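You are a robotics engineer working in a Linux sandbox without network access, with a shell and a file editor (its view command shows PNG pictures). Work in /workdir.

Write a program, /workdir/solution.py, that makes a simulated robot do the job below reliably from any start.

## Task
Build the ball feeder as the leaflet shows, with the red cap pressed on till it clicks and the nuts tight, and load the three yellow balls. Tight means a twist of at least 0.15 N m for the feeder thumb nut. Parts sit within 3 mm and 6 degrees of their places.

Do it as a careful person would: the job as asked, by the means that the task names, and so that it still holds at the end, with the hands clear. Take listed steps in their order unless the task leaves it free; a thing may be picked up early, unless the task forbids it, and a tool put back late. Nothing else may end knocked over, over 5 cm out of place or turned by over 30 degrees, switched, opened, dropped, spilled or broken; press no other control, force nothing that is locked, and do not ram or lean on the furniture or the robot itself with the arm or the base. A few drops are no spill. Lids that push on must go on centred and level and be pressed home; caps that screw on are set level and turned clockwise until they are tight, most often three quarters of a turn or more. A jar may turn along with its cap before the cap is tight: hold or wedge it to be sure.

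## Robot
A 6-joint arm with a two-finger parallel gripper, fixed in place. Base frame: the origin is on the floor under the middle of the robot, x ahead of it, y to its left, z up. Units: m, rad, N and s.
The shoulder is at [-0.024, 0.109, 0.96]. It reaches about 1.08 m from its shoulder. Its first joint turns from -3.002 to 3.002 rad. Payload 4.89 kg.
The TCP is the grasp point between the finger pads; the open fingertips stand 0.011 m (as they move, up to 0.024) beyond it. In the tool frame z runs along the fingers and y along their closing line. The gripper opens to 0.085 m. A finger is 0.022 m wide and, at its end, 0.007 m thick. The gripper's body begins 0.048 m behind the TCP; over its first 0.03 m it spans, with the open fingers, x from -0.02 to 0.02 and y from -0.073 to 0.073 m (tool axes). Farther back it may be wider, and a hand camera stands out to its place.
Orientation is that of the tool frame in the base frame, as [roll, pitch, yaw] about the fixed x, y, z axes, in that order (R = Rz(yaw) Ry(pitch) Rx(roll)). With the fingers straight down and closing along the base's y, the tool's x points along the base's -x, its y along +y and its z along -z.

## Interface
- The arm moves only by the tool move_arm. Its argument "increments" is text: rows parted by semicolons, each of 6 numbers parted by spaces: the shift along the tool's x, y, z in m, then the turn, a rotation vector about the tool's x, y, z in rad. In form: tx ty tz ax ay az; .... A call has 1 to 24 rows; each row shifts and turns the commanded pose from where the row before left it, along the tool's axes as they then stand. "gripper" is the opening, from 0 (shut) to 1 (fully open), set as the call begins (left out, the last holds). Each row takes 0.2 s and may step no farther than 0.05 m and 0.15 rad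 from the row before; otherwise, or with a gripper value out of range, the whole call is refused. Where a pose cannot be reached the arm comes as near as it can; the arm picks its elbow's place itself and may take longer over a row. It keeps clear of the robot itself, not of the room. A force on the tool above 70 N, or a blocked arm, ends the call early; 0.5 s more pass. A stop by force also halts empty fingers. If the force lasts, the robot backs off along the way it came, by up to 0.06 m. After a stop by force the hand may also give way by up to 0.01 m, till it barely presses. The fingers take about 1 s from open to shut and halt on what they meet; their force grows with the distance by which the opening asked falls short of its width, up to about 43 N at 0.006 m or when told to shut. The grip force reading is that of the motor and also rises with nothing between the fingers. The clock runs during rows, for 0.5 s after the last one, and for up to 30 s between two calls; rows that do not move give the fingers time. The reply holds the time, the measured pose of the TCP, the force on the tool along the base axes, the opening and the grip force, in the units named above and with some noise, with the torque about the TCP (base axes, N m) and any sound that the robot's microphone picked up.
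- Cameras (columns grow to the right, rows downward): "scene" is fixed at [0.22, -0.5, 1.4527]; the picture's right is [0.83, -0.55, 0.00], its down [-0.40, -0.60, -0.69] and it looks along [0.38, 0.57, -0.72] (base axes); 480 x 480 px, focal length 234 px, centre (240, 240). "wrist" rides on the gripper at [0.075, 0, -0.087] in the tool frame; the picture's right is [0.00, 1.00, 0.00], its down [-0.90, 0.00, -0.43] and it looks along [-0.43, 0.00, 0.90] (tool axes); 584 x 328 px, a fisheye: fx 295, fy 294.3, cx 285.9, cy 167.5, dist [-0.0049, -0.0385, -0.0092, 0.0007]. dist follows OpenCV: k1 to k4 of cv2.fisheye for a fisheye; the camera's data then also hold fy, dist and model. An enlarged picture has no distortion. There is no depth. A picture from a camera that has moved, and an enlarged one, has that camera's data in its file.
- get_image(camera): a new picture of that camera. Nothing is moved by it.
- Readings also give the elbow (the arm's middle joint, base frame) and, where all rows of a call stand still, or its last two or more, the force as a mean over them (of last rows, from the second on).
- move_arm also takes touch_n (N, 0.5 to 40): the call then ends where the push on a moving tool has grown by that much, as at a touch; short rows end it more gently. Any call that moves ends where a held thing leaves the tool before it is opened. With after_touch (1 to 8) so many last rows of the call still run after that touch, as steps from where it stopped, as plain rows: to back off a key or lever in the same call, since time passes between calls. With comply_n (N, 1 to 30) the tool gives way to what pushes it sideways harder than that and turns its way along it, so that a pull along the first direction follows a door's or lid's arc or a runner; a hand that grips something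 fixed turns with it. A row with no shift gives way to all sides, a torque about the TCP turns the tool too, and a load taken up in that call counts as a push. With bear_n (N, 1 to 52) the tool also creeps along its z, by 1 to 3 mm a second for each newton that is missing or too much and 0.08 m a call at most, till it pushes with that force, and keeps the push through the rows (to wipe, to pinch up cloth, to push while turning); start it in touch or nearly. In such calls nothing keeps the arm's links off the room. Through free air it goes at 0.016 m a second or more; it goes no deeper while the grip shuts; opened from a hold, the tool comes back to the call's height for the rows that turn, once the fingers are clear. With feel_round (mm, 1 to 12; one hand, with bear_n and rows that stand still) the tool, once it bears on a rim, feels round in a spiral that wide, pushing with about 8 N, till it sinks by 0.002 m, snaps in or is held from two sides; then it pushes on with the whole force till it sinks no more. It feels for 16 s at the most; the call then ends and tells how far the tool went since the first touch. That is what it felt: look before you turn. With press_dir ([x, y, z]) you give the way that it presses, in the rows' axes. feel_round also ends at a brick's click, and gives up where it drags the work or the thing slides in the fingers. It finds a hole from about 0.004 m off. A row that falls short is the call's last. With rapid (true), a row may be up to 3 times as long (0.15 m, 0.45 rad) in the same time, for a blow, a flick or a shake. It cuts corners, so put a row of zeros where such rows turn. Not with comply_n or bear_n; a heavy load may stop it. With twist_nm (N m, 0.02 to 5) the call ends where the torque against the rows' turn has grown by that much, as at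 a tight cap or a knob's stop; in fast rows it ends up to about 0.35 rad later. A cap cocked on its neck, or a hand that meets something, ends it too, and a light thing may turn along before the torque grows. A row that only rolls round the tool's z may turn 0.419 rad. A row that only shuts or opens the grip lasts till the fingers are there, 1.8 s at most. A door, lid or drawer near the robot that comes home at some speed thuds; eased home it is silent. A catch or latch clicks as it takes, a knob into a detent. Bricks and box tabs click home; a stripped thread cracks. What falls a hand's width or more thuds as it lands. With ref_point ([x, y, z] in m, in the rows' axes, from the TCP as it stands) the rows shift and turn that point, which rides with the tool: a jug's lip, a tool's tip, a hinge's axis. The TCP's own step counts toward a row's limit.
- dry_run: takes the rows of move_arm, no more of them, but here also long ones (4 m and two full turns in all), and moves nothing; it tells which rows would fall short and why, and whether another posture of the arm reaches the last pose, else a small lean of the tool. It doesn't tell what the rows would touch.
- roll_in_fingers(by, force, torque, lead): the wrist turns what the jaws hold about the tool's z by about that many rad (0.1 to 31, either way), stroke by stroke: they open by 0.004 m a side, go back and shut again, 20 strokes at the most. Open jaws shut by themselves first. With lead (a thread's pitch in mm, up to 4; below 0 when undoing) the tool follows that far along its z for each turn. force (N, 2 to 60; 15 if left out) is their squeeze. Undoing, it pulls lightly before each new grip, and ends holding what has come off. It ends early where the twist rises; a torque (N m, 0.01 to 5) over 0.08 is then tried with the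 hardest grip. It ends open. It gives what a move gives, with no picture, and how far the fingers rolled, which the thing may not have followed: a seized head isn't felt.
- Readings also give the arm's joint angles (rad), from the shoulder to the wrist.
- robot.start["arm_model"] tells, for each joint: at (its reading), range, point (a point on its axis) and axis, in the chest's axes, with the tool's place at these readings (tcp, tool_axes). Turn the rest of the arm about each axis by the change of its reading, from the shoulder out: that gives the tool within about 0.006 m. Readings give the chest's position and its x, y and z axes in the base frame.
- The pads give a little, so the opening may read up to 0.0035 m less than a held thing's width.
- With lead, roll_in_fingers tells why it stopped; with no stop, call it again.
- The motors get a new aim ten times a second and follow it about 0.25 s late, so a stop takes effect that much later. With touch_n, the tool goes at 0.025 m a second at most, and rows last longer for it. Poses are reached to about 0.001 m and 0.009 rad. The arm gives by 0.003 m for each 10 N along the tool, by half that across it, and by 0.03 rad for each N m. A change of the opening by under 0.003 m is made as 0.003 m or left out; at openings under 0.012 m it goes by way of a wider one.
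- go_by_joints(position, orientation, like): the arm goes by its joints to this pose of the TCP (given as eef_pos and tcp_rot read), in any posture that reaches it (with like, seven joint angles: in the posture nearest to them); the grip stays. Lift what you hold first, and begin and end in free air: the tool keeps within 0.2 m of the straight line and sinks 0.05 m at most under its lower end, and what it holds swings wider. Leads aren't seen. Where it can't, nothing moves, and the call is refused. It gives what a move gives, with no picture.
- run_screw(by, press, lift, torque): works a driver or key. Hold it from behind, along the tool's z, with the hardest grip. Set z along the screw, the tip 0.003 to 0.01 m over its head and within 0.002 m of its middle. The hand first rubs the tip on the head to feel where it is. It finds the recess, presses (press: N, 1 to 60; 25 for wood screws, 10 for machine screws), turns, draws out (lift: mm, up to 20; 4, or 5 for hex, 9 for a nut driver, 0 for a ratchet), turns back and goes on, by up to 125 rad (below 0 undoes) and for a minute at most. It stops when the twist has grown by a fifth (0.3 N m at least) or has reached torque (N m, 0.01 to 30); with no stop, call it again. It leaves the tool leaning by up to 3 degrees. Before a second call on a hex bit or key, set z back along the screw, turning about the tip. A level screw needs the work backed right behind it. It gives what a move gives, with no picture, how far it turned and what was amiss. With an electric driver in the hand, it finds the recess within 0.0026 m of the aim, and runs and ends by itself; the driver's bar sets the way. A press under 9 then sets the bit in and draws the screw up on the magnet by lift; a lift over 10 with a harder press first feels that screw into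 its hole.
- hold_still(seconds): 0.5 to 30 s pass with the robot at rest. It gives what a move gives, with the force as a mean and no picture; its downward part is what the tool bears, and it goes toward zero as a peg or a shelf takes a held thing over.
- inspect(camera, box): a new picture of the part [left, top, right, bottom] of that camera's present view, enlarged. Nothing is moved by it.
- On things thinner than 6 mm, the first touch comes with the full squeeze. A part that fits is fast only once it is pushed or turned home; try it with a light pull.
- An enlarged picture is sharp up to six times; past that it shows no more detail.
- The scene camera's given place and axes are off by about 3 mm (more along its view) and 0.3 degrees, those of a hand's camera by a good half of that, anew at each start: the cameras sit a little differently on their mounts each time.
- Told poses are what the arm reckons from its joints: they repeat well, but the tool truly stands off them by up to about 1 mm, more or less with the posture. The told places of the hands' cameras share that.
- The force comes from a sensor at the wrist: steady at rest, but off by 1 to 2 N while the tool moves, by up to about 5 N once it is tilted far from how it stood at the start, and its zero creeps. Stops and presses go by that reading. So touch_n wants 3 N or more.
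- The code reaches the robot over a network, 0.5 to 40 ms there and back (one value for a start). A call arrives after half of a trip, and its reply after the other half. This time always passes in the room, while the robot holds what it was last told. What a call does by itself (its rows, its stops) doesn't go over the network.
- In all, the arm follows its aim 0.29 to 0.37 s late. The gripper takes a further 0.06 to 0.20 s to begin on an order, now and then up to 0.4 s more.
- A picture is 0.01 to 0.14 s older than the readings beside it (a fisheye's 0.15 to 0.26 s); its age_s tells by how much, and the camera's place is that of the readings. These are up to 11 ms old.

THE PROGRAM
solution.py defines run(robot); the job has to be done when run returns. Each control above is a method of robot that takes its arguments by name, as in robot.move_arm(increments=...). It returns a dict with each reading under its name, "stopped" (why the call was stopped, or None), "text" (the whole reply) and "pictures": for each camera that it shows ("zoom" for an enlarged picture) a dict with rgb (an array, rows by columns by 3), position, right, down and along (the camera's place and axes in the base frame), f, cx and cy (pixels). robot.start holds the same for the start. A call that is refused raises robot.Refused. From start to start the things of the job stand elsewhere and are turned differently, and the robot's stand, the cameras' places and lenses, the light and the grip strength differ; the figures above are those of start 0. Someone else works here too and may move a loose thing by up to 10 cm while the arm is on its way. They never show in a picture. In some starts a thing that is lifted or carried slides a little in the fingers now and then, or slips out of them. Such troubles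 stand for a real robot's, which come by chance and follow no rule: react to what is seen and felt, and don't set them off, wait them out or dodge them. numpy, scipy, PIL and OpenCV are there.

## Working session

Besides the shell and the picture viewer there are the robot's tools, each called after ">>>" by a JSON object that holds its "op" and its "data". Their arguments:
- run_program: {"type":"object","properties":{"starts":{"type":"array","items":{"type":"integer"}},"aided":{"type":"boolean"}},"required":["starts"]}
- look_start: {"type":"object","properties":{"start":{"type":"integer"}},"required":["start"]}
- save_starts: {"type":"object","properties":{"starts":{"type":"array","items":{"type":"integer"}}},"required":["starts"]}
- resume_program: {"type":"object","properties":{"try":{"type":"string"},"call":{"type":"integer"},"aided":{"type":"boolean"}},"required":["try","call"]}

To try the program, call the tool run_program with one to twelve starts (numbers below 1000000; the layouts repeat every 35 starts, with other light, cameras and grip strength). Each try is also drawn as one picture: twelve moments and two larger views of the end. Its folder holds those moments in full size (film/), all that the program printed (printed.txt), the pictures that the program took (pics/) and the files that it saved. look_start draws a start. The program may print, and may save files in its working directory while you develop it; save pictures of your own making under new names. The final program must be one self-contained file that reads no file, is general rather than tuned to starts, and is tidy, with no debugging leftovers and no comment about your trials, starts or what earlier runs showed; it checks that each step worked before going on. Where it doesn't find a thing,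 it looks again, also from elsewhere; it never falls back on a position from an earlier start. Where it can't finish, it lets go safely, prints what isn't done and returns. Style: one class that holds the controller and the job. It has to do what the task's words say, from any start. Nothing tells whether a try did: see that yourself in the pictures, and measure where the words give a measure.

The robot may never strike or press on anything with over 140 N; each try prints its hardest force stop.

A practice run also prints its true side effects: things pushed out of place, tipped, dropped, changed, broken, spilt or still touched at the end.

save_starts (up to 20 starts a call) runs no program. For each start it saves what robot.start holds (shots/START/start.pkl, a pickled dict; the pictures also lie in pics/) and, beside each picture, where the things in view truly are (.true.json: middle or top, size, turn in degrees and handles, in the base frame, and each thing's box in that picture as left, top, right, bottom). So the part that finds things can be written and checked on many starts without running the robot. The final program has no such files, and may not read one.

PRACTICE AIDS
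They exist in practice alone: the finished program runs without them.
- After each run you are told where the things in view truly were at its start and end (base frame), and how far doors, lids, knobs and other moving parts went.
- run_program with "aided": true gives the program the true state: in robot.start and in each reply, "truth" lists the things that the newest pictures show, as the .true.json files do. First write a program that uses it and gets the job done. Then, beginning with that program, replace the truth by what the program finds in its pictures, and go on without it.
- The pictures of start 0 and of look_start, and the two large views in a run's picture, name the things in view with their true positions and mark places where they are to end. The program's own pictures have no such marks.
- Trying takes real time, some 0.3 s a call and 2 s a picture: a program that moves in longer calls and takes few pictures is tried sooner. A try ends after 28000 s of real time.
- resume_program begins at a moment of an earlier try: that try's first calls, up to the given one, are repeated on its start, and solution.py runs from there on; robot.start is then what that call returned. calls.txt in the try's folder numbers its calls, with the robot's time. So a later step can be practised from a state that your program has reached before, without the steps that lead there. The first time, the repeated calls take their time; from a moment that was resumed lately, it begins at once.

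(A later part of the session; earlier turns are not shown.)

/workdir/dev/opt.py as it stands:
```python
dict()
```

```bash
cd /workdir; cat src/e_job.py
```

```text
    # ------------------------------------------------------------------ planning a grip

    def grips(self, thing):
        """Ways to take the thing: each with the thing's pose, spun if it is round, and the tool's pose on it."""
        part = thing.part
        site, width, headings = GRIPS[part.name]
        site, width = np.array(site) * MM, width * MM
        pose = thing.pose
        if part.name == 'ball':
            pose = shift(*self.middle(thing) - part.centre)
        elif not part.folds and 0.02 < tilt_of(pose) < 3.12:
            pose = pose @ turn(z=math.atan2(pose[2, 1], pose[2, 0]))
        if part.reversible and pose[2, 2] < -0.05:
            pose = pose @ shift(z=part.height) @ turn(y=math.pi)
        ends = [pose] + [pose @ shift(z=part.height) @ turn(y=math.pi)] * bool(part.reversible and pose[2, 2] < 0.3)
        for pose, heading, lean in itertools.product(ends, np.radians(headings), np.radians(LEANS)):
            attitude = DOWN @ turn(y=lean)
            tip = 0.011 * (UP + attitude[:3, 2])
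            corners = tip + 0.011 * np.array([[1], [-1]]) * attitude[:3, 0]
            if abs(lean) < math.pi / 2:
                tip[2] -= min(0.0, corners[:, 2].min())
            else:
                tip[2] -= max(0.0, site[2] + corners[:, 2].max() - part.height + 1.5 * MM)
            if tilt_of(pose) > 0.8:
                forward = np.sign(attitude[0, 2])
                tip[0] -= forward * max(0.0, (forward * corners[:, 0]).max() - part.radius + 1.5 * MM)
            on_part = placed(attitude, tip) @ shift(z=-self.fingertip(width))
            if part.folds:
                grip = Record(pose=pose, tool=shift(*site) @ turn(z=heading) @ on_part)
            else:
                grip = Record(pose=pose @ turn(z=heading), tool=shift(*site) @ on_part)
            if (grip.pose @ grip.tool)[2, 2] < -0.55:
                grip.width, grip.lean = width, lean
                yield grip

    def strain(self, tool, width, points, floor):
        """What it costs to come down to this pose of the tool and leave it; infinite if it can't be done."""
        way = [tool, tool @ shift(z=-0.03), self.raised(tool @ shift(z=-0.03), 0.06)]
        high = self.raised(tool, max(0.0, self.bench + 0.24 - tool[2, 3]))
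        if not all(self.reachable(pose) for pose in way + [high]) or self.lowest(tool, width) < floor:
            return math.inf
        gap = min(self.gap(pose, width + JAW_PLAY, points) for pose in way)
        if gap < 1.5 * MM:
            return math.inf
        return 3 * max(0.0, 1 - gap / 0.008) ** 2 + 0.3 * max(0.0, 1 - gap / 0.03) + 0.05 * abs(self.wrist(tool)[1])

    def plan(self, thing, targets, steepest=1.0):
        """The best grip that takes the thing to one of the target poses, or None."""
        middle = self.middle(thing)
        points = self.obstacles(without=thing)
        points = points[np.minimum(norm(points - middle, axis=1), norm(points - targets[0][:3, 3], axis=1)) < 0.4]
        own = apply(thing.pose, thing.part.cloud)
        askew = abs(math.sin(2 * tilt_of(thing.pose))) > 0.1 and thing.part.name != 'ball'
        floor = self.bench + BOARD if askew else own[:, 2].min()
        heading = self.coordinates(self.tool)[5]
        best, costs = Record(cost=math.inf), {}
        for grip in sorted(self.grips(thing), key=lambda grip: (grip.pose @ grip.tool)[2, 2]):
            take = grip.pose @ grip.tool
            lift = max(0.0, floor + MM - self.lowest(take, grip.width))
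            take = self.raised(take, lift)
            grip.tool = inverse(grip.pose) @ take
            slants = [tilt_of(take @ DOWN)] + [tilt_of(target @ grip.tool @ DOWN) for target in targets]
            if lift > 0.005 or 2 * slants[0] ** 2 + slants[0] > best.cost or min(slants[1:]) > steepest:
                continue
            if self.gap(take, grip.width + JAW_PLAY, own) < 0.5 * MM:
                continue
            cost = self.strain(take, grip.width, points, floor) + 2 * slants[0] ** 2 + slants[0] + 100 * lift
            cost += 0.03 * abs(self.coordinates(take)[5] - heading)
            for target, slant in zip(targets, slants[1:]):
                if cost + 2 * slant ** 2 < best.cost and slant <= steepest:
                    put = target @ grip.tool
                    key = tuple(put.round(3).ravel())
                    if key not in costs:
                        costs[key] = self.strain(put, grip.width, points, self.bench) + 2 * slant ** 2
                    total = cost + costs[key] + 0.03 * abs(self.coordinates(put)[5] - self.coordinates(take)[5])
                    if total < best.cost:
                        best = Record(cost=total, grip=grip, target=target)
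        return best if best.cost < math.inf else None

    # ------------------------------------------------------------------ taking and letting go

    def take(self, thing, grip):
        """Grips the thing and lifts it."""
        name = thing.part.name
        thing.pose = grip.pose
        depth = self.fingertip(grip.width) - apply(inverse(grip.tool), thing.part.cloud)[:, 2].min()
        back = shift(z=-depth - 0.015)
        self.travel(thing.pose @ grip.tool @ back, grip.width + JAW_PLAY)
        before = self.middle(thing)
        view = self.picture_of(thing)
        self.fit([thing], [view], [0.002, 0.002, 2e-5, 1e-3, 1e-3, 0.03], behind=self.built)
        if self.likeness(view, thing, self.built) < 1.6 or norm(self.middle(thing) - before) > 0.004:
            raise RuntimeError(f'the {name} is no longer where it was')
        goal = thing.pose @ grip.tool
        if norm((goal @ back - self.order)[:3, 3]) > MM:
            self.move(goal @ back)
        self.align(goal @ back, self.fingertip(grip.width) * UP, 0.8 * MM)
        self.move(goal @ shift(z=-0.014), *self.between(goal @ shift(z=-0.014), goal, 0.0025), stride=0.005, touch_n=4)
        if (inverse(self.tool) @ goal)[2, 3] > 0.003:
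            y, z = grip.width / 2 + JAW_PLAY / 2 + 0.004, self.fingertip(grip.width)
            self.bumps = np.vstack([self.bumps, apply(self.tool, np.array([[0, y, z], [0, -y, z]]))])
            self.move(goal @ back, stride=0.01)
            raise RuntimeError(f'a finger met something beside the {name}')
        self.set_jaws(0)
        if not -0.0045 < self.opening - grip.width < 0.003:
            self.set_jaws(grip.width + JAW_PLAY)
            self.move(goal @ back, stride=0.01)
            raise RuntimeError(f'the fingers did not close on the {name}')
        self.loose = [t for t in self.loose if t is not thing]
        self.held = Record(part=thing.part, pose=inverse(self.tool) @ thing.pose, width=grip.width, origin=thing.pose)
        self.bumps = self.bumps[:0]
        self.visited.append(self.middle(thing)[:2])
        self.move(self.raised(self.order, 0.025), stride=0.006)

    def look_in_hand(self, wary=False):
        """Finds how the part sits in the fingers now; tells whether it could be made out.

        One picture tells little of distance, so unless wary, the part is taken to have slid only up or down.
        """
        view = self.picture_of(self.held_thing())
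        start, view.held = view.held, None
        axes = turn(z=math.atan2(-self.tool[0, 1], self.tool[1, 1]))
        pads = self.tool @ shift(z=self.fingertip(self.held.width) - 0.008)
        tight, loose = [1e-4, 7e-4, 2.5e-4, 0.003, 0.003, 0.03], [0.002, 7e-4, 0.002, 0.005, 0.1, 0.03]
        trials = [(0.0, 0.0, loose if wary else tight)] + [(slide, 0.0, tight) for slide in (0.003, 0.006, 0.01, 0.015, -0.004)]
        trials += [(slide, swing, loose) for slide in (0, 0.006) for swing in (0, 0.2, -0.2, 0.5, -0.5, 0.9, -0.9)]
        best = Record(score=-1)
        for k, (slide, swing, slack) in enumerate(trials):
            trial = Record(part=start.part, pose=self.raised(pads @ turn(y=swing) @ inverse(pads) @ start.pose, -slide))
            self.fit([trial], [view], slack, axes=axes)
            trial.score = self.likeness(view, trial) - 0.1 * (k > 0) - 0.2 * (k > 0 and slack is loose)
            best = max(best, trial, key=lambda option: option.score)
            if best.score > 2.15:
                break
        self.held.pose = inverse(self.tool) @ best.pose
        return best.score > 1.5

    def let_go(self):
        """Opens the fingers a little and draws them back from the part, and up clear of the feeder."""
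        held, self.held = self.held, None
        depth = self.fingertip(held.width) - apply(held.pose, held.part.cloud)[:, 2].min()
        self.set_jaws(held.width + JAW_PLAY)
        back = self.order @ shift(z=-depth - 0.015)
        self.move(back, self.raised(back, max(0.0, self.bench + 0.15 - self.lowest(back, self.opening))), stride=0.015, settle=2)

    def lower(self, goal, beyond, feel=True, force=7):
        """Takes the held part straight down to the goal, and beyond it till it bears, feeling round where it catches.

        Tells how far it stays above the goal.
        """
        left, spirals = math.inf, 2 * feel
        for _ in range(8):
            heights = [self.order[2, 3] - goal[2, 3]]
            while heights[-1] > -beyond or len(heights) < 2:
                heights.append(heights[-1] - (0.005 if 0.009 < heights[-1] < heights[0] - 0.02 else 0.0016))
            self.move(*[self.raised(goal, height) for height in heights[1:]], touch_n=force)
            before, left = left, self.tool[2, 3] - goal[2, 3]
            if left < 0.003 or before - left < 0.001 and not spirals:
                break
            if before - left < 0.001:
                self.send([np.zeros(6)] * 2, bear_n=6, feel_round=3, press_dir=(-self.tool[2, :3]).round(4).tolist())
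                self.order, spirals = self.tool, spirals - 1
                goal = placed(goal, np.r_[self.tool[:2, 3], goal[2, 3]])
        return left

    def set_down(self, pose, feel=False):
        """Puts the held part down on the bench, at this pose or on whatever is under it."""
        self.travel(self.raised(pose, 0.03) @ inverse(self.held.pose))
        self.look_in_hand()
        goal = pose @ inverse(self.held.pose)
        self.move(self.raised(goal, 0.03))
        self.align(self.raised(goal, 0.03), self.held.pose[:3, 3], 0.8 * MM)
        self.lower(goal, 0.004, feel, 4)
        thing = self.held_thing()
        self.let_go()
        thing.score, thing.view = 3.0, None
        self.loose.append(thing)
        return thing

    # ------------------------------------------------------------------ parts that lie awkwardly

    def free_spot(self, near):
        """A point on the bench with plain, empty wood all round it."""
        known = np.array([self.middle(t)[:2] for t in self.built[:1] + [t for t in self.loose if t.score > 2.9]] + self.visited)
        spread = cv2.convexHull(np.float32(known))
        options = []
        for place in self.visited[5:6] + [near, known.mean(0)]:
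            view = self.scan(place, 0.55)
            scale = self.coarse_scale(view)
            light, foreign = self.coarse(view.light, scale), self.coarse(view.foreign, scale)
            rough = ndimage.maximum_filter(ndimage.gaussian_gradient_magnitude(light, 1.5) * 25 + foreign, 41,
                                           mode='constant', cval=9)
            points = self.obstacles()
            for row, column in np.argwhere(rough[::8, ::8] < 1) * 8:
                spot = self.on_plane(view, np.array([column, row]) / scale, self.bench)
                if cv2.pointPolygonTest(spread, tuple(spot[:2]), True) > -0.02:
                    room = (norm(points[:, :2] - spot[:2], axis=1) - 0.6 * (points[:, 2] - self.bench)).min()
                    far = max(0.0, abs(norm((spot - self.shoulder)[:2]) - 0.6) - 0.1)
                    options.append((rough[row, column] + 12 * max(0.0, 0.09 - room) + 5 * far, tuple(spot)))
            if min(options, default=[9])[0] < 0.6:
                break
        if not options:
            raise RuntimeError('there is no free place on the bench')
        return np.array(min(options)[1])

    def rearrange(self, thing, spot):
        """Moves the thing to the spot and stands it up there, or else lays it on its side; returns it, if it can."""
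        part = thing.part
        for tilts, lift in (((0,), part.centre[2]), ((math.pi / 2, -math.pi / 2), part.radius)):
            targets = [shift(*spot + lift * UP) @ turn(z=a) @ turn(y=tilt) @ shift(*-part.centre)
                       for a in np.radians(ANY) for tilt in tilts]
            plan = self.plan(thing, [self.raised(target, BOARD) for target in targets])
            if plan:
                self.take(thing, plan.grip)
                return self.set_down(self.raised(plan.target, -BOARD))
            if part.folds or part.reversible or tilt_of(thing.pose) < 2:
                return None

    def make_ready(self, thing):
        """Makes a thing easier to take: moves it to a free spot, or moves away what hems it in."""
        name, place = thing.part.name, self.middle(thing)
        spot = self.free_spot(place)
        thing = self.find(name, place)
        moved = self.rearrange(thing, spot)
        if moved:
            return self.middle(moved)
        others = sorted((norm(apply(t.pose, t.part.cloud) - place, axis=1).min() - self.middle(t)[2], k)
                        for k, t in enumerate(self.loose) if t is not thing and t.part.name in GRIPS and t.score > 2.5)
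        for other in [self.loose[k] for _, k in others[:3]]:
            if self.rearrange(self.find(other.part.name, self.middle(other)), spot):
                return place
        raise RuntimeError(f'the fingers can not get at the {name}')

    # ------------------------------------------------------------------ the steps of the leaflet

    def seat(self, step):
        """The pose in which the step's part belongs, centred on what carries it."""
        base = self.built[0].pose
        seat = base @ step.seat
        if step.on != 'base':
            carrier = next(t for t in self.built if t.part.name == step.on)
            yaw = math.remainder(turn_of(inverse(base) @ carrier.pose)[2], math.pi / 2) if carrier.part.folds else 0
            top = apply(carrier.pose, carrier.part.height * UP)
            seat = placed(seat @ turn(z=yaw), np.r_[top[:2], seat[2, 3]])
        return seat

    def check_base(self):
        """Follows the base in a picture from where the hand is; raises if it is no longer about there."""
        view = self.picture_of(*self.built)
        group = [Record(part=t.part, pose=t.pose) for t in self.built]
        if self.fit(group, [view], [0.002, 0.002, 0.0002, 1e-4, 1e-4, 0.02], (12, 7, 4, 2.5, 2)) < 0.4:
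            self.base_lost = True
            raise RuntimeError('the base is no longer where it was')
        self.built = group

    def fetch(self, step):
        """Takes the step's part in a grip that can put it on its seat; returns its turn about the seat's axis."""
        part = self.parts[step.name]
        spins = [turn(z=a) for a in np.arange(0, math.tau - 0.01, math.tau / (part.folds or 24))]
        place = None
        for _ in range(5):
            thing = self.find(step.name, place)
            seat = self.raised(self.seat(step), step.drop)
            plan = self.plan(thing, [seat @ spin for spin in spins], step.steepest)
            if plan:
                self.take(thing, plan.grip)
                return inverse(seat) @ plan.target
            place = self.make_ready(thing)
        raise RuntimeError(f'the {step.name} can not be taken the right way')

    def insert(self, step, spin):
        """Brings the held part down onto its seat."""
        above = max(step.lead_in + 0.012, self.bench + 0.15 - self.seat(step)[2, 3])
        for attempt in range(4):
            self.travel(self.raised(self.seat(step) @ spin, above) @ inverse(self.held.pose))
            if not self.look_in_hand(wary=attempt % 2):
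                raise RuntimeError(f'the {step.name} has turned in the fingers')
            self.check_base()
            goal = self.seat(step) @ spin @ inverse(self.held.pose)
            if not self.reachable(goal) or step.name == 'nut' and tilt_of(goal @ DOWN) > 0.05:
                raise RuntimeError(f'the {step.name} has turned in the fingers')
            start = self.raised(goal, step.lead_in + 0.004)
            if self.move(self.raised(goal, above), start, stride=0.005, touch_n=5):
                self.align(start, self.held.pose[:3, 3])
                if step.name == 'nut':
                    return self.screw(step, goal)
                if -0.004 < self.lower(self.raised(goal, step.drop), 0.005 * (not step.drop)) < 0.003:
                    return
            self.move(placed(self.order, np.r_[self.order[:2, 3], goal[2, 3] + above]), stride=0.008)
        raise RuntimeError(f'the {step.name} does not go onto its seat')

    def screw(self, step, goal):
        self.move(goal, stride=0.0012, touch_n=4)
        held, self.held = self.held, None
        for by in (3, 6, 31, 31, 31, 31):
            self.note(self.robot.roll_in_fingers(by=by, lead=1.0, torque=0.25, force=15))
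            self.order = self.tool
            L('  left %.1f' % ((self.tool[2, 3] - goal[2, 3]) * 1000), self.reply['text'][-400:] * (by == 3), self.reply['tcp_rot'])
            t = Record(part=held.part, pose=self.raised(self.seat(step), self.tool[2, 3] - goal[2, 3]))
            v = self.picture_of(t); save(self, v, 'roll', overlay(self, v, [t]))
            if self.reply['stopped'] or self.tool[2, 3] < goal[2, 3] - 0.002:
                break
        self.held = held

    def confirm(self, thing):
        """Looks whether the thing sits where it was put, and notes just how it sits."""
        for slant in (None, 0.3, 0.7):
            if slant:
                self.aim(self.middle(thing), 0.25, slant, subject=thing)
            trial = Record(part=thing.part, pose=thing.pose)
            view = self.picture_of(trial)
            self.fit([trial], [view], [0.002, 0.002, 0.0002, 0.005, 0.005, 0.04], behind=self.built)
            if self.likeness(view, trial, self.built) > 1.6 and norm(self.middle(trial) - self.middle(thing)) < 0.003:
                thing.pose = trial.pose
                return
        L('NOT CONFIRMED')

    def press_home(self, cap):
        """Presses on the cap with the shut fingertips until it clicks."""
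        top = apply(cap.pose, cap.part.height * UP)
        goal = self.pose_at(np.r_[top + self.fingertip(0) * UP, 0, 0, self.coordinates(self.tool)[5]])
        self.travel(self.raised(goal, 0.03), 0.0)
        self.move(self.raised(goal, 0.003), stride=0.01)
        for depth in np.arange(0.009, 0.024, 0.003):
            if 'snap' in self.sounds or 'click' in self.sounds or self.reply['force'][2] > 36:
                break
            self.move(self.raised(goal, -depth), stride=0.002, settle=2)
        self.move(self.raised(goal, 0.04), stride=0.008)

    def fit_part(self, step):
        self.sounds = ''
        spin = self.fetch(step)
        self.insert(step, spin)
        self.let_go()
        thing = Record(part=self.parts[step.name], pose=self.seat(step) @ spin)
        self.confirm(thing)
        self.built.append(thing)
        if step.name == 'cap':
            self.press_home(thing)

    def recover(self):
        """After a mishap: puts back what the hand still holds, gets clear and finds the base again if need be."""
        self.move(self.raised(self.order, max(0.0, self.bench + 0.15 - self.lowest(self.order, self.opening))), stride=0.01)
        if self.held:
            self.set_down(self.held.origin, feel=True)
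        if self.base_lost:
            self.find_base()
            self.base_lost = False

    def build(self):
        mishaps = 0
        while len(self.built) <= len(STEPS):
            try:
                if mishaps:
                    self.recover()
                self.fit_part(STEPS[len(self.built) - 1])
                mishaps = 0
            except (RuntimeError, self.robot.Refused) as mishap:
                print(mishap)
                mishaps += 1
                if mishaps > 3:
                    raise

    def run(self):
        self.move(self.raised(self.order, max(0.0, self.bench + 0.35 - self.tool[2, 3])))
        self.find_base()
        for y in (-0.28, 0.0, 0.28):
            self.scan(self.middle(self.built[0]) + [0.02, y, 0], 0.6)
        self.build()


def run(robot):
    FeederJob(robot).run()
```

```bash
cd /workdir; cat src/b_arm.py; cat dev/debug.py
```

```text
class FeederJob:
    """The arm's controller, the hand camera's vision and the steps of the leaflet."""

    def __init__(self, robot):
        self.robot = robot
        self.parts = {name: self.model(name, *shape) for name, shape in SHAPES.items()}
        self.held = None                    # the part in the fingers, with its pose in the tool frame
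        self.sounds = ''                    # all that the microphone has picked up
        self.note(robot.start)
        self.order = self.tool              # the commanded pose, which the rows start from
        self.lens = robot.start['pictures']['wrist']
        self.eye = inverse(self.tool) @ self.camera_pose(self.lens)
        self.mount = np.eye(4)              # the camera's true place, relative to its told one
        axis, shoulder = np.array(robot.start['arm_model']['point'][:2]) + robot.start['chest position']
        self.shoulder = np.r_[axis[:2], shoulder[2]]
        self.bench = BENCH_HEIGHT
        self.wood = None
        self.built = []                     # the base and all that is seated on it
        self.loose = []                     # parts seen lying about
        self.clutter = np.zeros((0, 3))     # whatever else stands on the bench: x, y, height
        self.bumps = np.zeros((0, 3))       # points where the fingers met something unseen
        self.visited = []                   # the places that parts were taken from
        self.base_lost = False
        self.doubts = []                    # places where a part was spotted but not confirmed

    # ------------------------------------------------------------------ moving the arm

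    def note(self, reply):
        """Takes over the readings of a reply; tells whether its call ran to the end."""
        self.reply = reply
        self.tool = shift(*reply['eef_pos'])
        self.tool[:3, :3] = Rotation.from_euler('xyz', reply['tcp_rot']).as_matrix()
        self.opening = reply['opening']
        self.sounds += str(reply.get('heard', ''))
        return not reply.get('stopped')

    def send(self, rows, **options):
        """Runs the rows; raises if the held part is lost, else tells whether they all ran."""
        for first in range(0, len(rows), 24):
            text = '; '.join(' '.join(f'{value:.6f}' for value in row) for row in rows[first:first + 24])
            finished = self.note(self.robot.move_arm(increments=text, **options))
            if self.held and not finished:
                self.note(self.robot.hold_still(seconds=0.6))
            if self.held and self.opening < self.held.width - 0.0065:
                lost, self.held = self.held_thing(), None
                self.loose.append(Record(part=lost.part, score=2.4, view=None,
                                         pose=placed(lost.pose, np.r_[lost.pose[:2, 3], self.bench])))
                raise RuntimeError(f'the {lost.part.name} slipped out of the fingers')
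            if not finished:
                return False
        return True

    def wrist(self, pose):
        """For this pose of the tool: the first and last joint's angles and the wrist's three knuckles."""
        centre = pose[:3, 3] - 0.242 * pose[:3, 2]
        x, y, _ = centre - self.shoulder
        first = math.atan2(y, x) - math.asin(min(1.0, 0.1333 / math.hypot(x, y)))
        side = np.array([-math.sin(first), math.cos(first), 0.0])
        axis = unit(np.cross(pose[:3, 2], side))
        last = math.atan2(-axis @ pose[:3, 1], axis @ pose[:3, 0]) - math.pi
        return first, math.remainder(last, math.tau), [centre, centre - 0.1 * axis, centre - 0.1 * axis - 0.1333 * side]

    def reachable(self, pose):
        _, last, knuckles = self.wrist(pose)
        return abs(last) < 2.85 and 0.2 < norm(knuckles[2] - self.shoulder) < 0.803 and pose[2, 2] < -0.5

    def coordinates(self, pose):
        """A pose as position, lean from the vertical and heading, the heading within the wrist's range."""
        across = np.cross(-UP, pose[:3, 2])
        lean = unit(across) * math.acos(min(1.0, -pose[2, 2]))
        first = self.wrist(pose)[0]
        heading = first + math.remainder(turn_of(turn(*-lean) @ pose @ DOWN)[2] - first, math.tau)
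        return np.r_[pose[:3, 3], lean[:2], heading]

    @staticmethod
    def pose_at(coordinates):
        return shift(*coordinates[:3]) @ turn(*coordinates[3:5]) @ turn(z=coordinates[5]) @ DOWN

    def between(self, start, end, stride):
        """Evenly spaced poses after the start, up to the end."""
        start, end = self.coordinates(start), self.coordinates(end)
        change = end - start
        count = max(1, math.ceil(norm(change[:3]) / stride), math.ceil((norm(change[3:5]) + abs(change[5])) / 0.14))
        return [self.pose_at(c) for c in np.linspace(start, end, count + 1)[1:]]

    def move(self, *poses, stride=0.04, settle=0, **options):
        """Goes straight from pose to pose; tells whether it got there."""
        path = [self.order]
        for pose in poses:
            path += self.between(path[-1], pose, stride)
        changes = [inverse(before) @ after for before, after in zip(path, path[1:])]
        finished = False
        try:
            finished = self.send([np.r_[c[:3, 3], turn_of(c)] for c in changes] + [np.zeros(6)] * settle, **options)
        finally:
            self.order = path[-1] if finished else self.nearest_on(path)
        return finished

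    def nearest_on(self, path):
        """Where along the path the tool has come to stand."""
        marks = np.array([self.coordinates(pose) for pose in path])
        marks = np.vstack([np.linspace(a, b, 200) for a, b in zip(marks, marks[1:])])
        nearest = marks[norm((marks - self.coordinates(self.tool)) * [1, 1, 1, 0.1, 0.1, 0.1], axis=1).argmin()]
        pose = self.pose_at(nearest)
        return pose if norm((pose - self.tool)[:3, 3]) < 0.003 else self.tool

    def align(self, goal, point, tolerance=0.45 * MM):
        """Trims the command until this point of the tool stands over where it does at the goal.

        The arm follows in steps of about a millimetre, so the best of a few tries is kept.
        """
        tries = []
        for _ in range(4):
            miss = apply(goal, point) - apply(self.tool, point)
            twist = turn_of(goal @ inverse(self.tool))
            twist *= norm(twist) > 0.0085
            tries.append((norm(miss[:2]) + 0.1 * norm(twist), self.order))
            if tries[-1][0] < tolerance or len(tries) == 4:
                break
            miss *= [1, 1, abs(miss[2]) > MM]
            self.move(placed(turn(*0.7 * twist) @ self.order, self.order[:3, 3] + miss * (0.9 if norm(miss) > MM else 0.5)))
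        error, order = min(tries, key=lambda one: one[0])
        if error < tries[-1][0] - 0.1 * MM:
            self.move(order)
        self.order = goal

    def set_jaws(self, width):
        self.send([np.zeros(6)] * 2, gripper=min(1.0, width / 0.085))

    @staticmethod
    def raised(pose, by):
        return shift(z=by) @ pose

    def travel(self, goal, jaws=None):
        """Goes to the goal over everything in between."""
        width = max(self.opening, jaws or 0)
        points = self.obstacles()
        lowest = self.bench + (0.15 if norm((goal - self.tool)[:2, 3]) > 0.06 else 0.03)
        for floor in np.arange(lowest, self.bench + 0.36, 0.02):
            ends = [self.raised(pose, max(0.0, floor - self.lowest(pose, width))) for pose in (self.order, goal)]
            path = ends[:1] + self.between(*ends, 0.03)
            if all(self.gap(pose, width, points, self.held) > 0.008 for pose in path):
                break
        options = {} if jaws is None else {'gripper': min(1.0, jaws / 0.085)}
        rising = ends[0][2, 3] > self.order[2, 3] + MM
        if rising and not self.move(ends[0], stride=0.025) or not self.move(ends[1], goal, settle=2, **options):
            raise RuntimeError(f'the arm was stopped on its way: {self.reply["stopped"]}')

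    # ------------------------------------------------------------------ room for the hand

    @staticmethod
    def fingertip(width):
        """How far the fingertips stand beyond the TCP at this opening."""
        return math.sqrt(0.0575 ** 2 - (width / 2 - 0.0055) ** 2) - 0.033

    def hand(self, width):
        """The half of the hand with y above zero, as boxes of low and high corner in the tool frame."""
        y, z = width / 2 / MM, self.fingertip(width) / MM
        return MM * np.array([
            [(-11, y, z - 18), (11, y + 8, z)], [(-11, y, z - 37), (11, y + 14, z - 18)],
            [(-15, y, -48), (15, y + 26, z - 37)], [(-20, 0, -98), (20, max(64, y + 31), -48)],
            [(-38, 0, -200), (38, 38, -98)], [(-53, 0, -130), (0, 30, -81)],
            [(68, 0, -115), (102, 14, -74)], [(0, 0, -135), (102, 20, -98)]])

    def lowest(self, pose, width):
        """The height of the lowest point of the hand and of what it holds."""
        boxes = self.hand(width)
        rise = pose[2, :3] * [1, -np.sign(pose[2, 1]), 1]
        height = pose[2, 3] + np.minimum(boxes[:, 0] * rise, boxes[:, 1] * rise).sum(1).min()
        if self.held:
            height = min(height, apply(pose @ self.held.pose, self.held.part.cloud)[:, 2].min())
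        return height

    def gap(self, pose, width, points, load=None):
        """The least distance of the points from the hand, the wrist and a load in the fingers."""
        knuckles = self.wrist(pose)[2]
        gap = min(knuckle[2] for knuckle in knuckles) - 0.06 - self.bench - BOARD
        local = apply(inverse(pose), points)
        for knuckle in knuckles:
            high = points[points[:, 2] > knuckle[2] - 0.09]
            gap = min(gap, norm(high - knuckle, axis=1).min(initial=1) - 0.06)
        local = local[(abs(local[:, :2]) < 0.15).all(1)]
        near = local[local[:, 2] < 0.05]
        near[:, 1] = abs(near[:, 1])
        for low, high in self.hand(width):
            gap = min(gap, norm(np.maximum(0, np.maximum(low - near, near - high)), axis=1).min(initial=1))
        if load:
            inner = apply(inverse(load.pose), local)
            gap = min(gap, np.maximum(norm(inner[:, :2], axis=1) - load.part.radius,
                                      abs(inner[:, 2] - load.part.height / 2) - load.part.height / 2).min(initial=1))
        return gap

    def obstacles(self, without=None):
        """Points on all that is known to stand on the bench."""
        points = [apply(t.pose, t.part.cloud) for t in self.built + self.loose if t is not without]
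        for level in (0.004, 0.013, 0.022, *np.arange(0.04, 0.25, 0.02)):
            feet = self.clutter[self.clutter[:, 2] >= level]
            points.append(np.c_[feet[:, :2], np.full(len(feet), self.bench + level)])
        return np.vstack(points + [self.bumps])



# ---- development only
import os, sys, time, pickle, traceback
np.set_printoptions(precision=2, suppress=True, linewidth=200)
OPT = eval(open('/workdir/dev/opt.py').read())
_log = open('log.txt', 'w')
def L(*a): print(*a, file=_log, flush=True)
def P(T): return '%s %s' % (T[:3, 3] * 1000, np.degrees(turn_of(T)))
STD = ('t', 'eef_pos', 'tcp_rot', 'force', 'mean force', 'ft_torque', 'opening', 'gripper_force', 'joint angles', 'elbow', 'chest position', 'chest axes', 'stopped', 'text', "joints allow a turn about the tool's z of", 'pictures', 'truth')
class Spy:
    def __init__(s, r): s._r = r; s.start = r.start; s.Refused = r.Refused; s.n = 0; s.truth = None
    def __getattr__(s, name):
        f = getattr(s._r, name)
        def g(**k):
            rep = f(**k); s.n += 1
            if 'truth' in rep and rep['truth']: s.truth = rep['truth']
            if 'eef_pos' in rep:
                o = {a: round(b, 2) if isinstance(b, float) else b for a, b in k.items() if a != 'increments'}
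                extra = str({a: b for a, b in rep.items() if a not in STD and not a.startswith('stop')} or '')
                L('   #%d t%.0f %s %s n=%d p=%s F=%s M=%s w=%.1f g=%.0f %s %s' % (s.n, rep['t'], name[:4], o or '', k.get('increments', '').count(';') + 1, np.array(rep['eef_pos']) * 1000, rep['force'], rep['ft_torque'], rep['opening'] * 1000, rep['gripper_force'], (rep['stopped'] or '')[:(40 if 'touch_n' in k else 300)], extra))
            return rep
        return g
def overlay(J, v, things, behind=(), text=True):
    im = v.rgb.copy()
    for t in things:
        m = J.match_edges(v, [t], 2, [o for o in list(behind) if o is not t])
        if m is None: continue
        for (u, w), ok in zip(J.project(v, m.points), m.weight * (abs(m.offset) < 1.3)):
            cv2.circle(im, (int(u * 16), int(w * 16)), 11, (0, 255, 0) if ok > .5 else (255, 0, 255), -1, cv2.LINE_AA, 4)
        if text and hasattr(t, 'score'):
            u, w = J.project(v, J.middle(t)); cv2.putText(im, '%s %.2f' % (t.part.name[:6], t.score), (int(u) - 40, int(w) - 14), 0, .4, (255, 255, 255), 1, cv2.LINE_AA)
    return im
def save(J, v, tag, im):
    im = cv2.resize(im, (584, 584))
    cv2.putText(im, '%d %s' % (v.n, tag), (5, 18), 0, .6, (255, 255, 0), 2, cv2.LINE_AA); cv2.imwrite('d%03d_%s.jpg' % (v.n, tag.replace(' ', '_')), im[..., ::-1])
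def wrap(name):
    def deco(fn):
        old = getattr(FeederJob, name)
        setattr(FeederJob, name, lambda self, *a, **k: fn(self, old, *a, **k))
    return deco
def plain(x):
    if isinstance(x, Record): return {k: (v.name if k == 'part' else plain(v)) for k, v in vars(x).items() if k not in ('view', 'rivals', 'mask')}
    if isinstance(x, list): return [plain(v) for v in x]
    return x
def rich(J, x):
    if isinstance(x, dict): return Record(**{k: (J.parts[v] if k == 'part' else rich(J, v)) for k, v in x.items()}, view=None)
    if isinstance(x, list): return [rich(J, v) for v in x]
    return x
KEYS = ('mount', 'bench', 'wood', 'built', 'loose', 'clutter', 'held', 'eye', 'order', 'visited')
def state(J): return {k: plain(getattr(J, k)) for k in KEYS}
@wrap('view_of')
def _(J, old, pic, shrink=1.0):
    v = old(J, pic, shrink); v.rgb = J.coarse(pic['rgb'], shrink); v.n = J.robot.n; J.lastview = v
    pickle.dump({**state(J), 'tool': J.tool, 'opening': J.opening, 'shrink': shrink, 'pic': {k: b for k, b in pic.items() if k != 'rgb'}, 'png': cv2.imencode('.png', pic['rgb'])[1]}, open('v%03d.pkl' % v.n, 'wb'))
    return v
@wrap('fit')
def _(J, old, things, views, *a, **k):
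    before = things[0].pose; r = old(J, things, views, *a, **k); who = sys._getframe(2).f_code.co_name
    if who in ('take', 'check_base', 'measure_base', 'confirm'):
        L('  fit', who, things[0].part.name, 'view', views[-1].n, 'share %.2f' % r, 'like %.2f' % J.likeness(views[-1], things[0], k.get('behind', ())) if len(things) == 1 else '', 'moved', (things[0].pose - before)[:3, 3] * 1000, np.degrees(turn_of(things[0].pose @ inverse(before))), ('mount ' + P(J.mount)) if k.get('calibrate') else '')
        save(J, views[-1], who + ' ' + things[0].part.name, overlay(J, views[-1], things, list(things) + list(k.get('behind', ())), False))
    return r
@wrap('scan')
def _(J, old, *a, **k):
    t0 = time.process_time(); v = old(J, *a, **k); T = [t for t in J.loose if t.view is v]
    L('  scan', v.n, '%.1fs' % (time.process_time() - t0), ', '.join('%s %.2f' % (t.part.name, t.score) for t in T)); im = overlay(J, v, T)
    for c, (u, w) in zip(J.clutter, J.project(v, np.c_[J.clutter[:, :2], np.full(len(J.clutter), J.bench)])):
        if abs(u) < 900 and abs(w) < 900: cv2.circle(im, (int(u), int(w)), 2, (255, 0, 0) if c[2] > .1 else (0, 255, 255), -1)
    save(J, v, 'scan', im); return v
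@wrap('triangulate')
def _(J, old, t, vs):
    a, b = vs; t0 = time.process_time(); r = old(J, t, vs); L('  tri', t.part.name, r, 'view', b.n, 'mid', J.middle(t) * 1000, 'foot %.1f' % (1000 * (apply(t.pose, t.part.skin)[:, 2].min() - J.bench)), 'tilt %.1f' % math.degrees(tilt_of(t.pose)), 'like %.2f' % t.likeness, 'views %d %d' % (a.n, b.n), '%.1fs' % (time.process_time() - t0))
    save(J, b, 'tri ' + t.part.name, overlay(J, b, [t], text=False)); return r
@wrap('look_in_hand')
def _(J, old, *a, **k):
    b = J.held.pose; r = old(J, *a, **k); t = J.held_thing(); v = J.lastview; c = t.part.centre
    L('  inhand', t.part.name, 'view', v.n, 'like %.2f' % J.likeness(v, t), 'moved', (apply(J.held.pose, c) - apply(b, c)) * 1000, np.degrees(turn_of(J.held.pose @ inverse(b))))
    save(J, v, 'hand ' + t.part.name, overlay(J, v, [t], text=False)); return r
@wrap('align')
def _(J, old, goal, point, *a):
    n = J.robot.n; old(J, goal, point, *a); L('  align', J.robot.n - n, 'calls, miss', (apply(goal, point) - apply(J.tool, point)) * 1000, turn_of(goal @ inverse(J.tool)) * 1000)
@wrap('plan')
def _(J, old, t, *a, **k):
    t0 = time.process_time(); r = old(J, t, *a, **k)
    L('  plan', t.part.name, '%.1fs' % (time.process_time() - t0), r and 'cost %.2f lean %.0f take %s put %s' % (r.cost, math.degrees(r.grip.lean), np.degrees(J.coordinates(r.grip.pose @ r.grip.tool)[3:]), np.degrees(J.coordinates(r.target @ r.grip.tool)[3:])))
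    return r
@wrap('fit_part')
def _(J, old, step):
    k = len(J.built) - 1
    if k >= OPT.get('stop', 99): raise KeyboardInterrupt
    L('STEP', k, step.name, 'after call', J.robot.n, 'wall %.0f' % (time.time() - T0)); pickle.dump(state(J), open('state_%d.pkl' % J.robot.n, 'wb'))
    try: return old(J, step)
    except RuntimeError as e: L('MISHAP', e); raise
@wrap('free_spot')
def _(J, old, *a):
    r = old(J, *a); L('  spot', r * 1000); v = J.lastview; im = v.rgb.copy(); cv2.circle(im, tuple(int(c) for c in J.project(v, r)), 20, (0, 255, 0), 2); save(J, v, 'spot', im); return r
@wrap('lower')
def _(J, old, *a, **k):
    r = old(J, *a, **k); L('  lower left %.1f' % (r * 1000)); return r
@wrap('recover')
def _(J, old):
    try: return old(J)
    except RuntimeError as e: L('MISHAP in recover', e); raise
T0 = time.time()
def run(robot):
    spy = Spy(robot)
    if OPT.get('resume'):
        here = robot.start; spy.start = pickle.load(open('/workdir/shots/%s/start.pkl' % OPT['resume'].split('start')[-1].split('/')[0], 'rb'))
    J = FeederJob(spy)
    if OPT.get('resume'): J.note(here if 'eef_pos' in here else robot.hold_still(seconds=0.5))
    try:
        if OPT.get('resume'):
            for k, v in pickle.load(open(OPT['resume'], 'rb')).items():
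                if k in KEYS: setattr(J, k, rich(J, v))
            J.robot.n = OPT.get('call') or int(OPT['resume'].split('_')[-1][:-4])
            if norm((J.order - J.tool)[:3, 3]) > .004: J.order = J.tool
            if OPT.get('script'): exec(open(OPT['script']).read(), {**globals(), 'J': J, 'robot': J.robot})
            else: J.build()
        else: J.run()
    except KeyboardInterrupt: pickle.dump(state(J), open('state_%d.pkl' % J.robot.n, 'wb'))
    except Exception: L(traceback.format_exc()); print(traceback.format_exc()[-700:])
    L('END calls', J.robot.n, 'wall %.0f' % (time.time() - T0))
```

```bash
cd /workdir; cat src/d_world.py
```

```text
    # ------------------------------------------------------------------ looking around

    def held_thing(self):
        return self.held and Record(part=self.held.part, pose=self.tool @ self.held.pose)

    def picture(self, points, margin=1.15):
        """An enlarged picture of the hand camera that frames these points."""
        lens = self.lens
        local = apply(inverse(self.tool @ self.eye), points)
        angle = np.arctan2(norm(local[:, :2], axis=1), local[:, 2])
        bent = angle * (1 + sum(k * angle ** (2 * n + 2) for n, k in enumerate(lens['dist'])))
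        pixels = unit(local[:, :2]) * bent[:, None] * lens['f'] + [lens['cx'], lens['cy']]
        size = np.array(lens['rgb'].shape[1::-1], float)
        low, high = np.clip([pixels.min(0), pixels.max(0)], 0, size)
        half = float(np.clip((high - low).max() / 2 * margin, 55, size[1] / 2))
        centre = np.clip((low + high) / 2, half, size - half)
        reply = self.robot.inspect(camera='wrist', box=[round(float(v), 1) for v in (*centre - half, *centre + half)])
        zoom = reply['pictures']['zoom']
        return self.view_of(zoom, min(1.0, norm(local.mean(0)) / zoom['f'] / (0.2 * MM)))

    def picture_of(self, *things):
        return self.picture(np.vstack([apply(t.pose, t.part.cloud) for t in things]), 1.25)

    def aim(self, point, distance, slant=0.0, swing=0.0, subject=None):
        """Takes the open hand to where its camera sees the point from this distance.

        The view is slanted to the side by the slant, and the hand turned from its heading by the swing.
        Places are preferred from which nothing hides the subject.
        """
        points = self.obstacles()
        others = [t for t in self.built + self.loose if subject and t is not subject and norm(self.middle(t) - point) < 0.2]
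        heading = self.coordinates(self.tool)[5] + swing
        sight = np.array([-math.sin(0.22), 0.0, math.cos(0.22)])
        outward = np.cross(unit((point - self.shoulder) * [1, 1, 0]), UP)
        options = [(abs(yaw) * 0.3 + lean * 2 + more * 12, yaw, lean, more, side)
                   for yaw in np.arange(-6, 7) * 0.5 for lean in (0, 0.12, 0.25, 0.4, 0.6)
                   for more in (0, 0.05, 0.1, 0.18) for side in ((1, -1) if slant else (0,))]
        best = Record(cost=math.inf)
        for cost, yaw, lean, more, side in sorted(options):
            attitude = turn(*outward * lean) @ turn(z=heading + yaw) @ turn(x=side * slant) @ DOWN
            pose = placed(attitude, point - attitude[:3, :3] @ (sight * (distance + more) + self.eye[:3, 3]))
            if cost < best.cost and self.reachable(pose) and self.gap(pose, 0.085, points) > 0.025:
                for other in others:
                    cost += 5 * self.hides(other.part, other.pose, apply(subject.pose, subject.part.cloud[::3]),
                                           (pose @ self.eye)[:3, 3]).mean()
                best = min(best, Record(cost=cost, pose=pose), key=lambda option: option.cost)
        if best.cost == math.inf:
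            raise RuntimeError('there is no place to look from')
        self.travel(best.pose, 0.085)

    def survey(self, point, distance, **how):
        """A view of the bench around the point, as wide as it gets clear of the fingers."""
        self.aim(point, distance, **how)
        band = [(-math.sin(a), 0.0, math.cos(a)) for a in (-0.11, 0.52)]
        return self.picture(apply(self.tool, self.eye[:3, 3] + np.array(band)), 1.0)

    def scan(self, point, distance=0.4):
        """Looks at the bench around the point and brings the map of it up to date."""
        view = self.survey(np.r_[point[:2], self.bench + 0.02], distance)
        wanted = {step.name for step in STEPS[len(self.built) - 1:]} | {'ball ring'}
        found = self.spot(view, sorted(wanted))
        self.loose = [t for t in self.loose if self.visible(view, apply(t.pose, t.part.cloud), self.built).mean() < 0.9]
        for thing in found:
            twins = [t for t in self.loose if t.part is thing.part
                     and norm(self.middle(t) - self.middle(thing)) < max(0.014, t.part.radius)]
            if not twins or thing.shown > 0.8:
                self.loose = [t for t in self.loose if not any(t is twin for twin in twins)] + [thing]
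        self.map_clutter(view)
        return view

    def map_clutter(self, view):
        """Notes what the view shows besides wood and known parts: paper stands tall, pegs and the rest are low."""
        scale = self.coarse_scale(view)
        foreign, paper, light = (self.coarse(layer, scale) for layer in (view.foreign, view.colours['paper'], view.light))
        sure = self.built + [t for t in self.loose if t.score > 2.75]
        known = cv2.dilate(self.cover(view, sure, scale, light.shape), np.ones((7, 7), np.uint8)) > 0
        rest = ndimage.binary_opening((foreign > 0.5) & ~known, np.ones((4, 4)))
        blobs, count = ndimage.label(rest)
        tall = np.r_[False, ndimage.sum(paper, blobs, range(1, count + 1)) > 500][blobs]
        feet = np.c_[self.clutter[:, :2], np.full(len(self.clutter), self.bench)]
        kept = [self.clutter[~self.in_frame(view, feet, 8)]]
        for mask, height, every in ((tall, 0.24, 5), (rest & ~tall, 0.03, 3)):
            for contour in cv2.findContours(mask.astype(np.uint8), cv2.RETR_EXTERNAL, cv2.CHAIN_APPROX_NONE)[0]:
                kept.append(self.on_plane(view, contour[::every, 0] / scale, self.bench) * [1, 1, 0] + height * UP)
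        ring = np.hypot(*np.mgrid[-5:6, -5:6]).round() == 5
        glint = cv2.blur(light, (2, 2)) - ndimage.percentile_filter(light, 85, footprint=ring)
        pegs = np.argwhere((glint > 0.17) & (glint == ndimage.maximum_filter(glint, 7)) & ~known & ~rest)[:, ::-1]
        for top in self.on_plane(view, pegs / scale, self.bench + 0.022):
            kept.append(top * [1, 1, 0] + MM * np.array([(3, 0, 23), (-3, 0, 23), (0, 3, 23), (0, -3, 23)]))
        self.clutter = np.vstack(kept)

    def find_base(self):
        """Finds the base, with all that is built on it, and where the camera sits on its mount."""
        built = self.built or [Record(part=self.parts['base'], pose=np.eye(4))]
        stations = [self.middle(built[0])] * bool(self.built)
        stations += [np.r_[self.shoulder[:2] + r * np.array([math.cos(a), math.sin(a)]), self.bench]
                     for r in (0.62, 0.8, 0.45) for a in (0.25, -0.15, 0.65, -0.55, 1.05)]
        for _ in range(len(stations)):
            view = self.survey(stations.pop(0), 0.6)
            scale = self.coarse_scale(view)
            paint = self.coarse(view.colours['grey'], scale)
            best = Record(score=1.1, group=None)
            for guess in self.guesses(view, built[0].part, paint, scale):
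                group = [Record(part=t.part, pose=guess.pose @ inverse(built[0].pose) @ t.pose) for t in built]
                score = guess.merit + self.fit(group, [view], [0.01, 0.01, 0.01, 0.005, 0.005, 0.1], (12, 9, 6, 4, 2.5, 2))
                best = max(best, Record(score=score, group=group), key=lambda option: option.score)
            if best.group:
                self.built = best.group
                if self.measure_base():
                    return
        raise RuntimeError('the base is nowhere to be seen')

    def measure_base(self):
        """Fits the base and the camera's mount to views from several sides; tells whether they fit."""
        views = []
        for slant, swing in ((0, 0), (0.5, 0), (0, 2.1), (0.5, 0), (0, 2.1)):
            self.aim(self.middle(self.built[0]) + 0.03 * UP, 0.36, slant, swing)
            views.append(self.picture(apply(self.built[0].pose, self.built[0].part.cloud), 1.05))
            share = self.fit(self.built, views, [0.01, 0.01, 0.01, 0.005, 0.005, 0.05], (20, 12, 7, 4, 2.5, 2),
                             calibrate=len(views) > 1)
            if share < 0.4:
                return False
        self.bench = self.built[0].pose[2, 3]
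        return True

    def search(self, name):
        """Scans the bench, from the base outward, until a part of this name turns up."""
        for distance in (0.55, 0.42):
            for x, y in ((0, -0.28), (0, 0.28), (0, 0), (0.17, -0.28), (-0.17, -0.28), (0.17, 0.28), (-0.17, 0.28),
                         (-0.17, 0), (0.17, 0), (0, -0.55), (0, 0.55), (0.17, -0.55), (0.17, 0.55)):
                self.scan(self.middle(self.built[0]) + [x, y, 0], distance)
                if any(t.part.name == name and not self.doubted(t) for t in self.loose):
                    return
            self.doubts = []
        if not any(t.part.name == name for t in self.loose):
            raise RuntimeError(f'no {name} is to be seen')

    def doubted(self, thing):
        return sum(name == thing.part.name and norm(place - self.middle(thing)) < 0.015 for name, place in self.doubts)

    def find(self, name, near=None):
        """Looks at the likeliest loose part of this name afresh, from two sides, and returns it."""
        def likeliest():
            options = [t for t in self.loose if t.part.name == name]
            if near is not None:
                return min(options, key=lambda t: norm(self.middle(t) - near), default=None)
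            return max(options, default=None,
                       key=lambda t: t.score - self.doubted(t) + 0.3 * (tilt_of(t.pose) < 0.3))

        for _ in range(6):
            thing = likeliest()
            if thing is None or self.doubted(thing) > 1:
                self.search(name)
                thing = likeliest()
            place = self.middle(thing)
            first = self.scan(place)
            thing = min((t for t in self.loose if t.part.name == name and t.view is first),
                        key=lambda t: norm(self.middle(t) - place) + 0.2 * self.doubted(t), default=None)
            if thing is None:
                self.doubts.append((name, place))
                continue
            self.aim(self.middle(thing), 0.27, slant=0.5, subject=thing)
            second = self.picture(self.middle(thing) + thing.part.size / 2 * np.vstack([np.eye(3), -np.eye(3)]), 1.4)
            if self.triangulate(thing, (first, second)):
                thing.score = max(thing.score, 3.0)
                mask = self.cover(first, [thing], self.coarse_scale(first), thing.mask.shape)
                self.loose = [t for t in self.loose if t is thing or t.view is not first or mask[t.mask > 0].mean() < 0.5]
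                self.map_clutter(first)
                return thing
            self.doubts.append((name, self.middle(thing)))
        raise RuntimeError(f'no {name} could be made out')

    def outlined(self, thing, views):
        """The few poses of a spotted part, at any slant, at which its silhouette best matches both views."""
        part, middle, play = thing.part, self.middle(thing), 12
        if part.folds:
            attitudes = [turn(*tilt * np.array([math.cos(a), math.sin(a)])) @ rival for rival in thing.rivals
                         for tilt in (0, 0.3) for a in np.arange(0, 6 if tilt else 1) * math.tau / 6]
        else:
            tilts = np.radians(range(0, 1 if 'ball' in part.name else 91 if part.reversible else 181, 15))
            attitudes = [turn(z=a) @ turn(y=tilt) for tilt in tilts
                         for a in np.linspace(0, math.tau, 1 + round(27 * math.sin(tilt)), endpoint=False)]
        scales = [self.coarse_scale(view) for view in views]
        paints = [self.coarse(view.colours[part.colour], scale) for view, scale in zip(views, scales)]
        options = []
        for attitude in attitudes:
            trial = Record(part=part, pose=placed(attitude, middle) @ shift(*-part.centre), merit=0.0)
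            planes, eyes = [], [self.camera(view)[:3, 3] for view in views]
            for view, scale, paint, eye in zip(views, scales, paints, eyes):
                kernel, corner = self.stencil(view, trial, scale)
                window = cv2.warpAffine(paint, np.c_[np.eye(2), play - corner], np.add(kernel.shape[::-1], 2 * play))
                _, merit, _, at = cv2.minMaxLoc(cv2.matchTemplate(window, kernel, cv2.TM_CCORR))
                ray = unit(self.on_plane(view, self.project(view, middle) + (np.array(at) - play) / scale, middle[2]) - eye)
                planes.append(np.eye(3) - np.outer(ray, ray))
                trial.merit += merit
            point = np.linalg.solve(sum(planes), sum(plane @ eye for plane, eye in zip(planes, eyes)))
            trial.merit -= 60 * norm(planes[0] @ (point - eyes[0]))
            trial.pose = shift(*point - middle) @ trial.pose
            options.append(trial)
        chosen = []
        for trial in sorted(options, key=lambda option: -option.merit):
            changes = [inverse(pose) @ trial.pose for pose in chosen]
            if len(chosen) < 5 and all((norm(turn_of(c)) if part.folds else tilt_of(c)) > 0.28 for c in changes):
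                chosen.append(trial.pose)
        return chosen

    def triangulate(self, thing, views):
        """Settles a spotted part's stance and pose from two views; tells whether it is what it seemed."""
        part = thing.part
        sights = [unit(self.middle(thing) - self.camera(view)[:3, 3]) for view in views]
        poses = self.outlined(thing, views)
        depths = np.arange(-0.03, 0.016, 0.001)
        for rival in thing.rivals:
            clouds = apply(rival, part.cloud) + depths[:, None, None] * sights[0]
            match = self.sample(views[1].colours[part.colour], self.project(views[1], clouds)).mean(1)
            poses.append(shift(*np.average(depths, weights=np.maximum(match - match.max() + 0.03, 0)) * sights[0]) @ rival)
        options = []
        for pose in poses:
            free = Record(part=part, pose=pose, score=0.0)
            self.fit([free], views, [0.004] * 3 + [0.25] * 3, (14, 9, 6, 4, 2.5, 2), behind=self.built)
            options.append(free)
            for rest in (0, math.pi / 2, math.pi):
                if abs(tilt_of(free.pose) - rest) < 0.12:
                    options.append(Record(part=part, pose=self.levelled(free, rest), score=0.05))
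                    spin = 0.2 if rest == math.pi / 2 and part.folds else 1e-4
                    self.fit(options[-1:], views, [0.004] * 3 + [spin, spin, 0.2], (4, 2.5, 2), behind=self.built)
        for option in options:
            option.foot = apply(option.pose, part.skin)[:, 2].min() - part.pitch / 2 - self.bench
            option.score += (np.mean([self.likeness(view, option, self.built) for view in views])
                             + 0.04 * (tilt_of(option.pose) < 0.4) - 100 * max(0.0, -option.foot - 0.002))
        best = max(options, key=lambda option: option.score)
        thing.pose, thing.likeness = best.pose, best.score
        for level in (0.0, BOARD):
            if abs(best.foot - level) < 0.003 and abs(math.sin(2 * tilt_of(best.pose))) < 0.01:
                thing.pose = shift(*sum(sights) * (level - best.foot) / sum(sights)[2]) @ best.pose
        return best.score > 1.9

    def levelled(self, thing, tilt):
        """The thing's pose, turned about its middle to exactly this tilt."""
        hinge = unit(np.cross(UP, thing.pose[:3, 2]))
        attitude = turn(*hinge * (tilt - tilt_of(thing.pose))) @ thing.pose
        return placed(attitude, self.middle(thing)) @ shift(*-thing.part.centre)
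```

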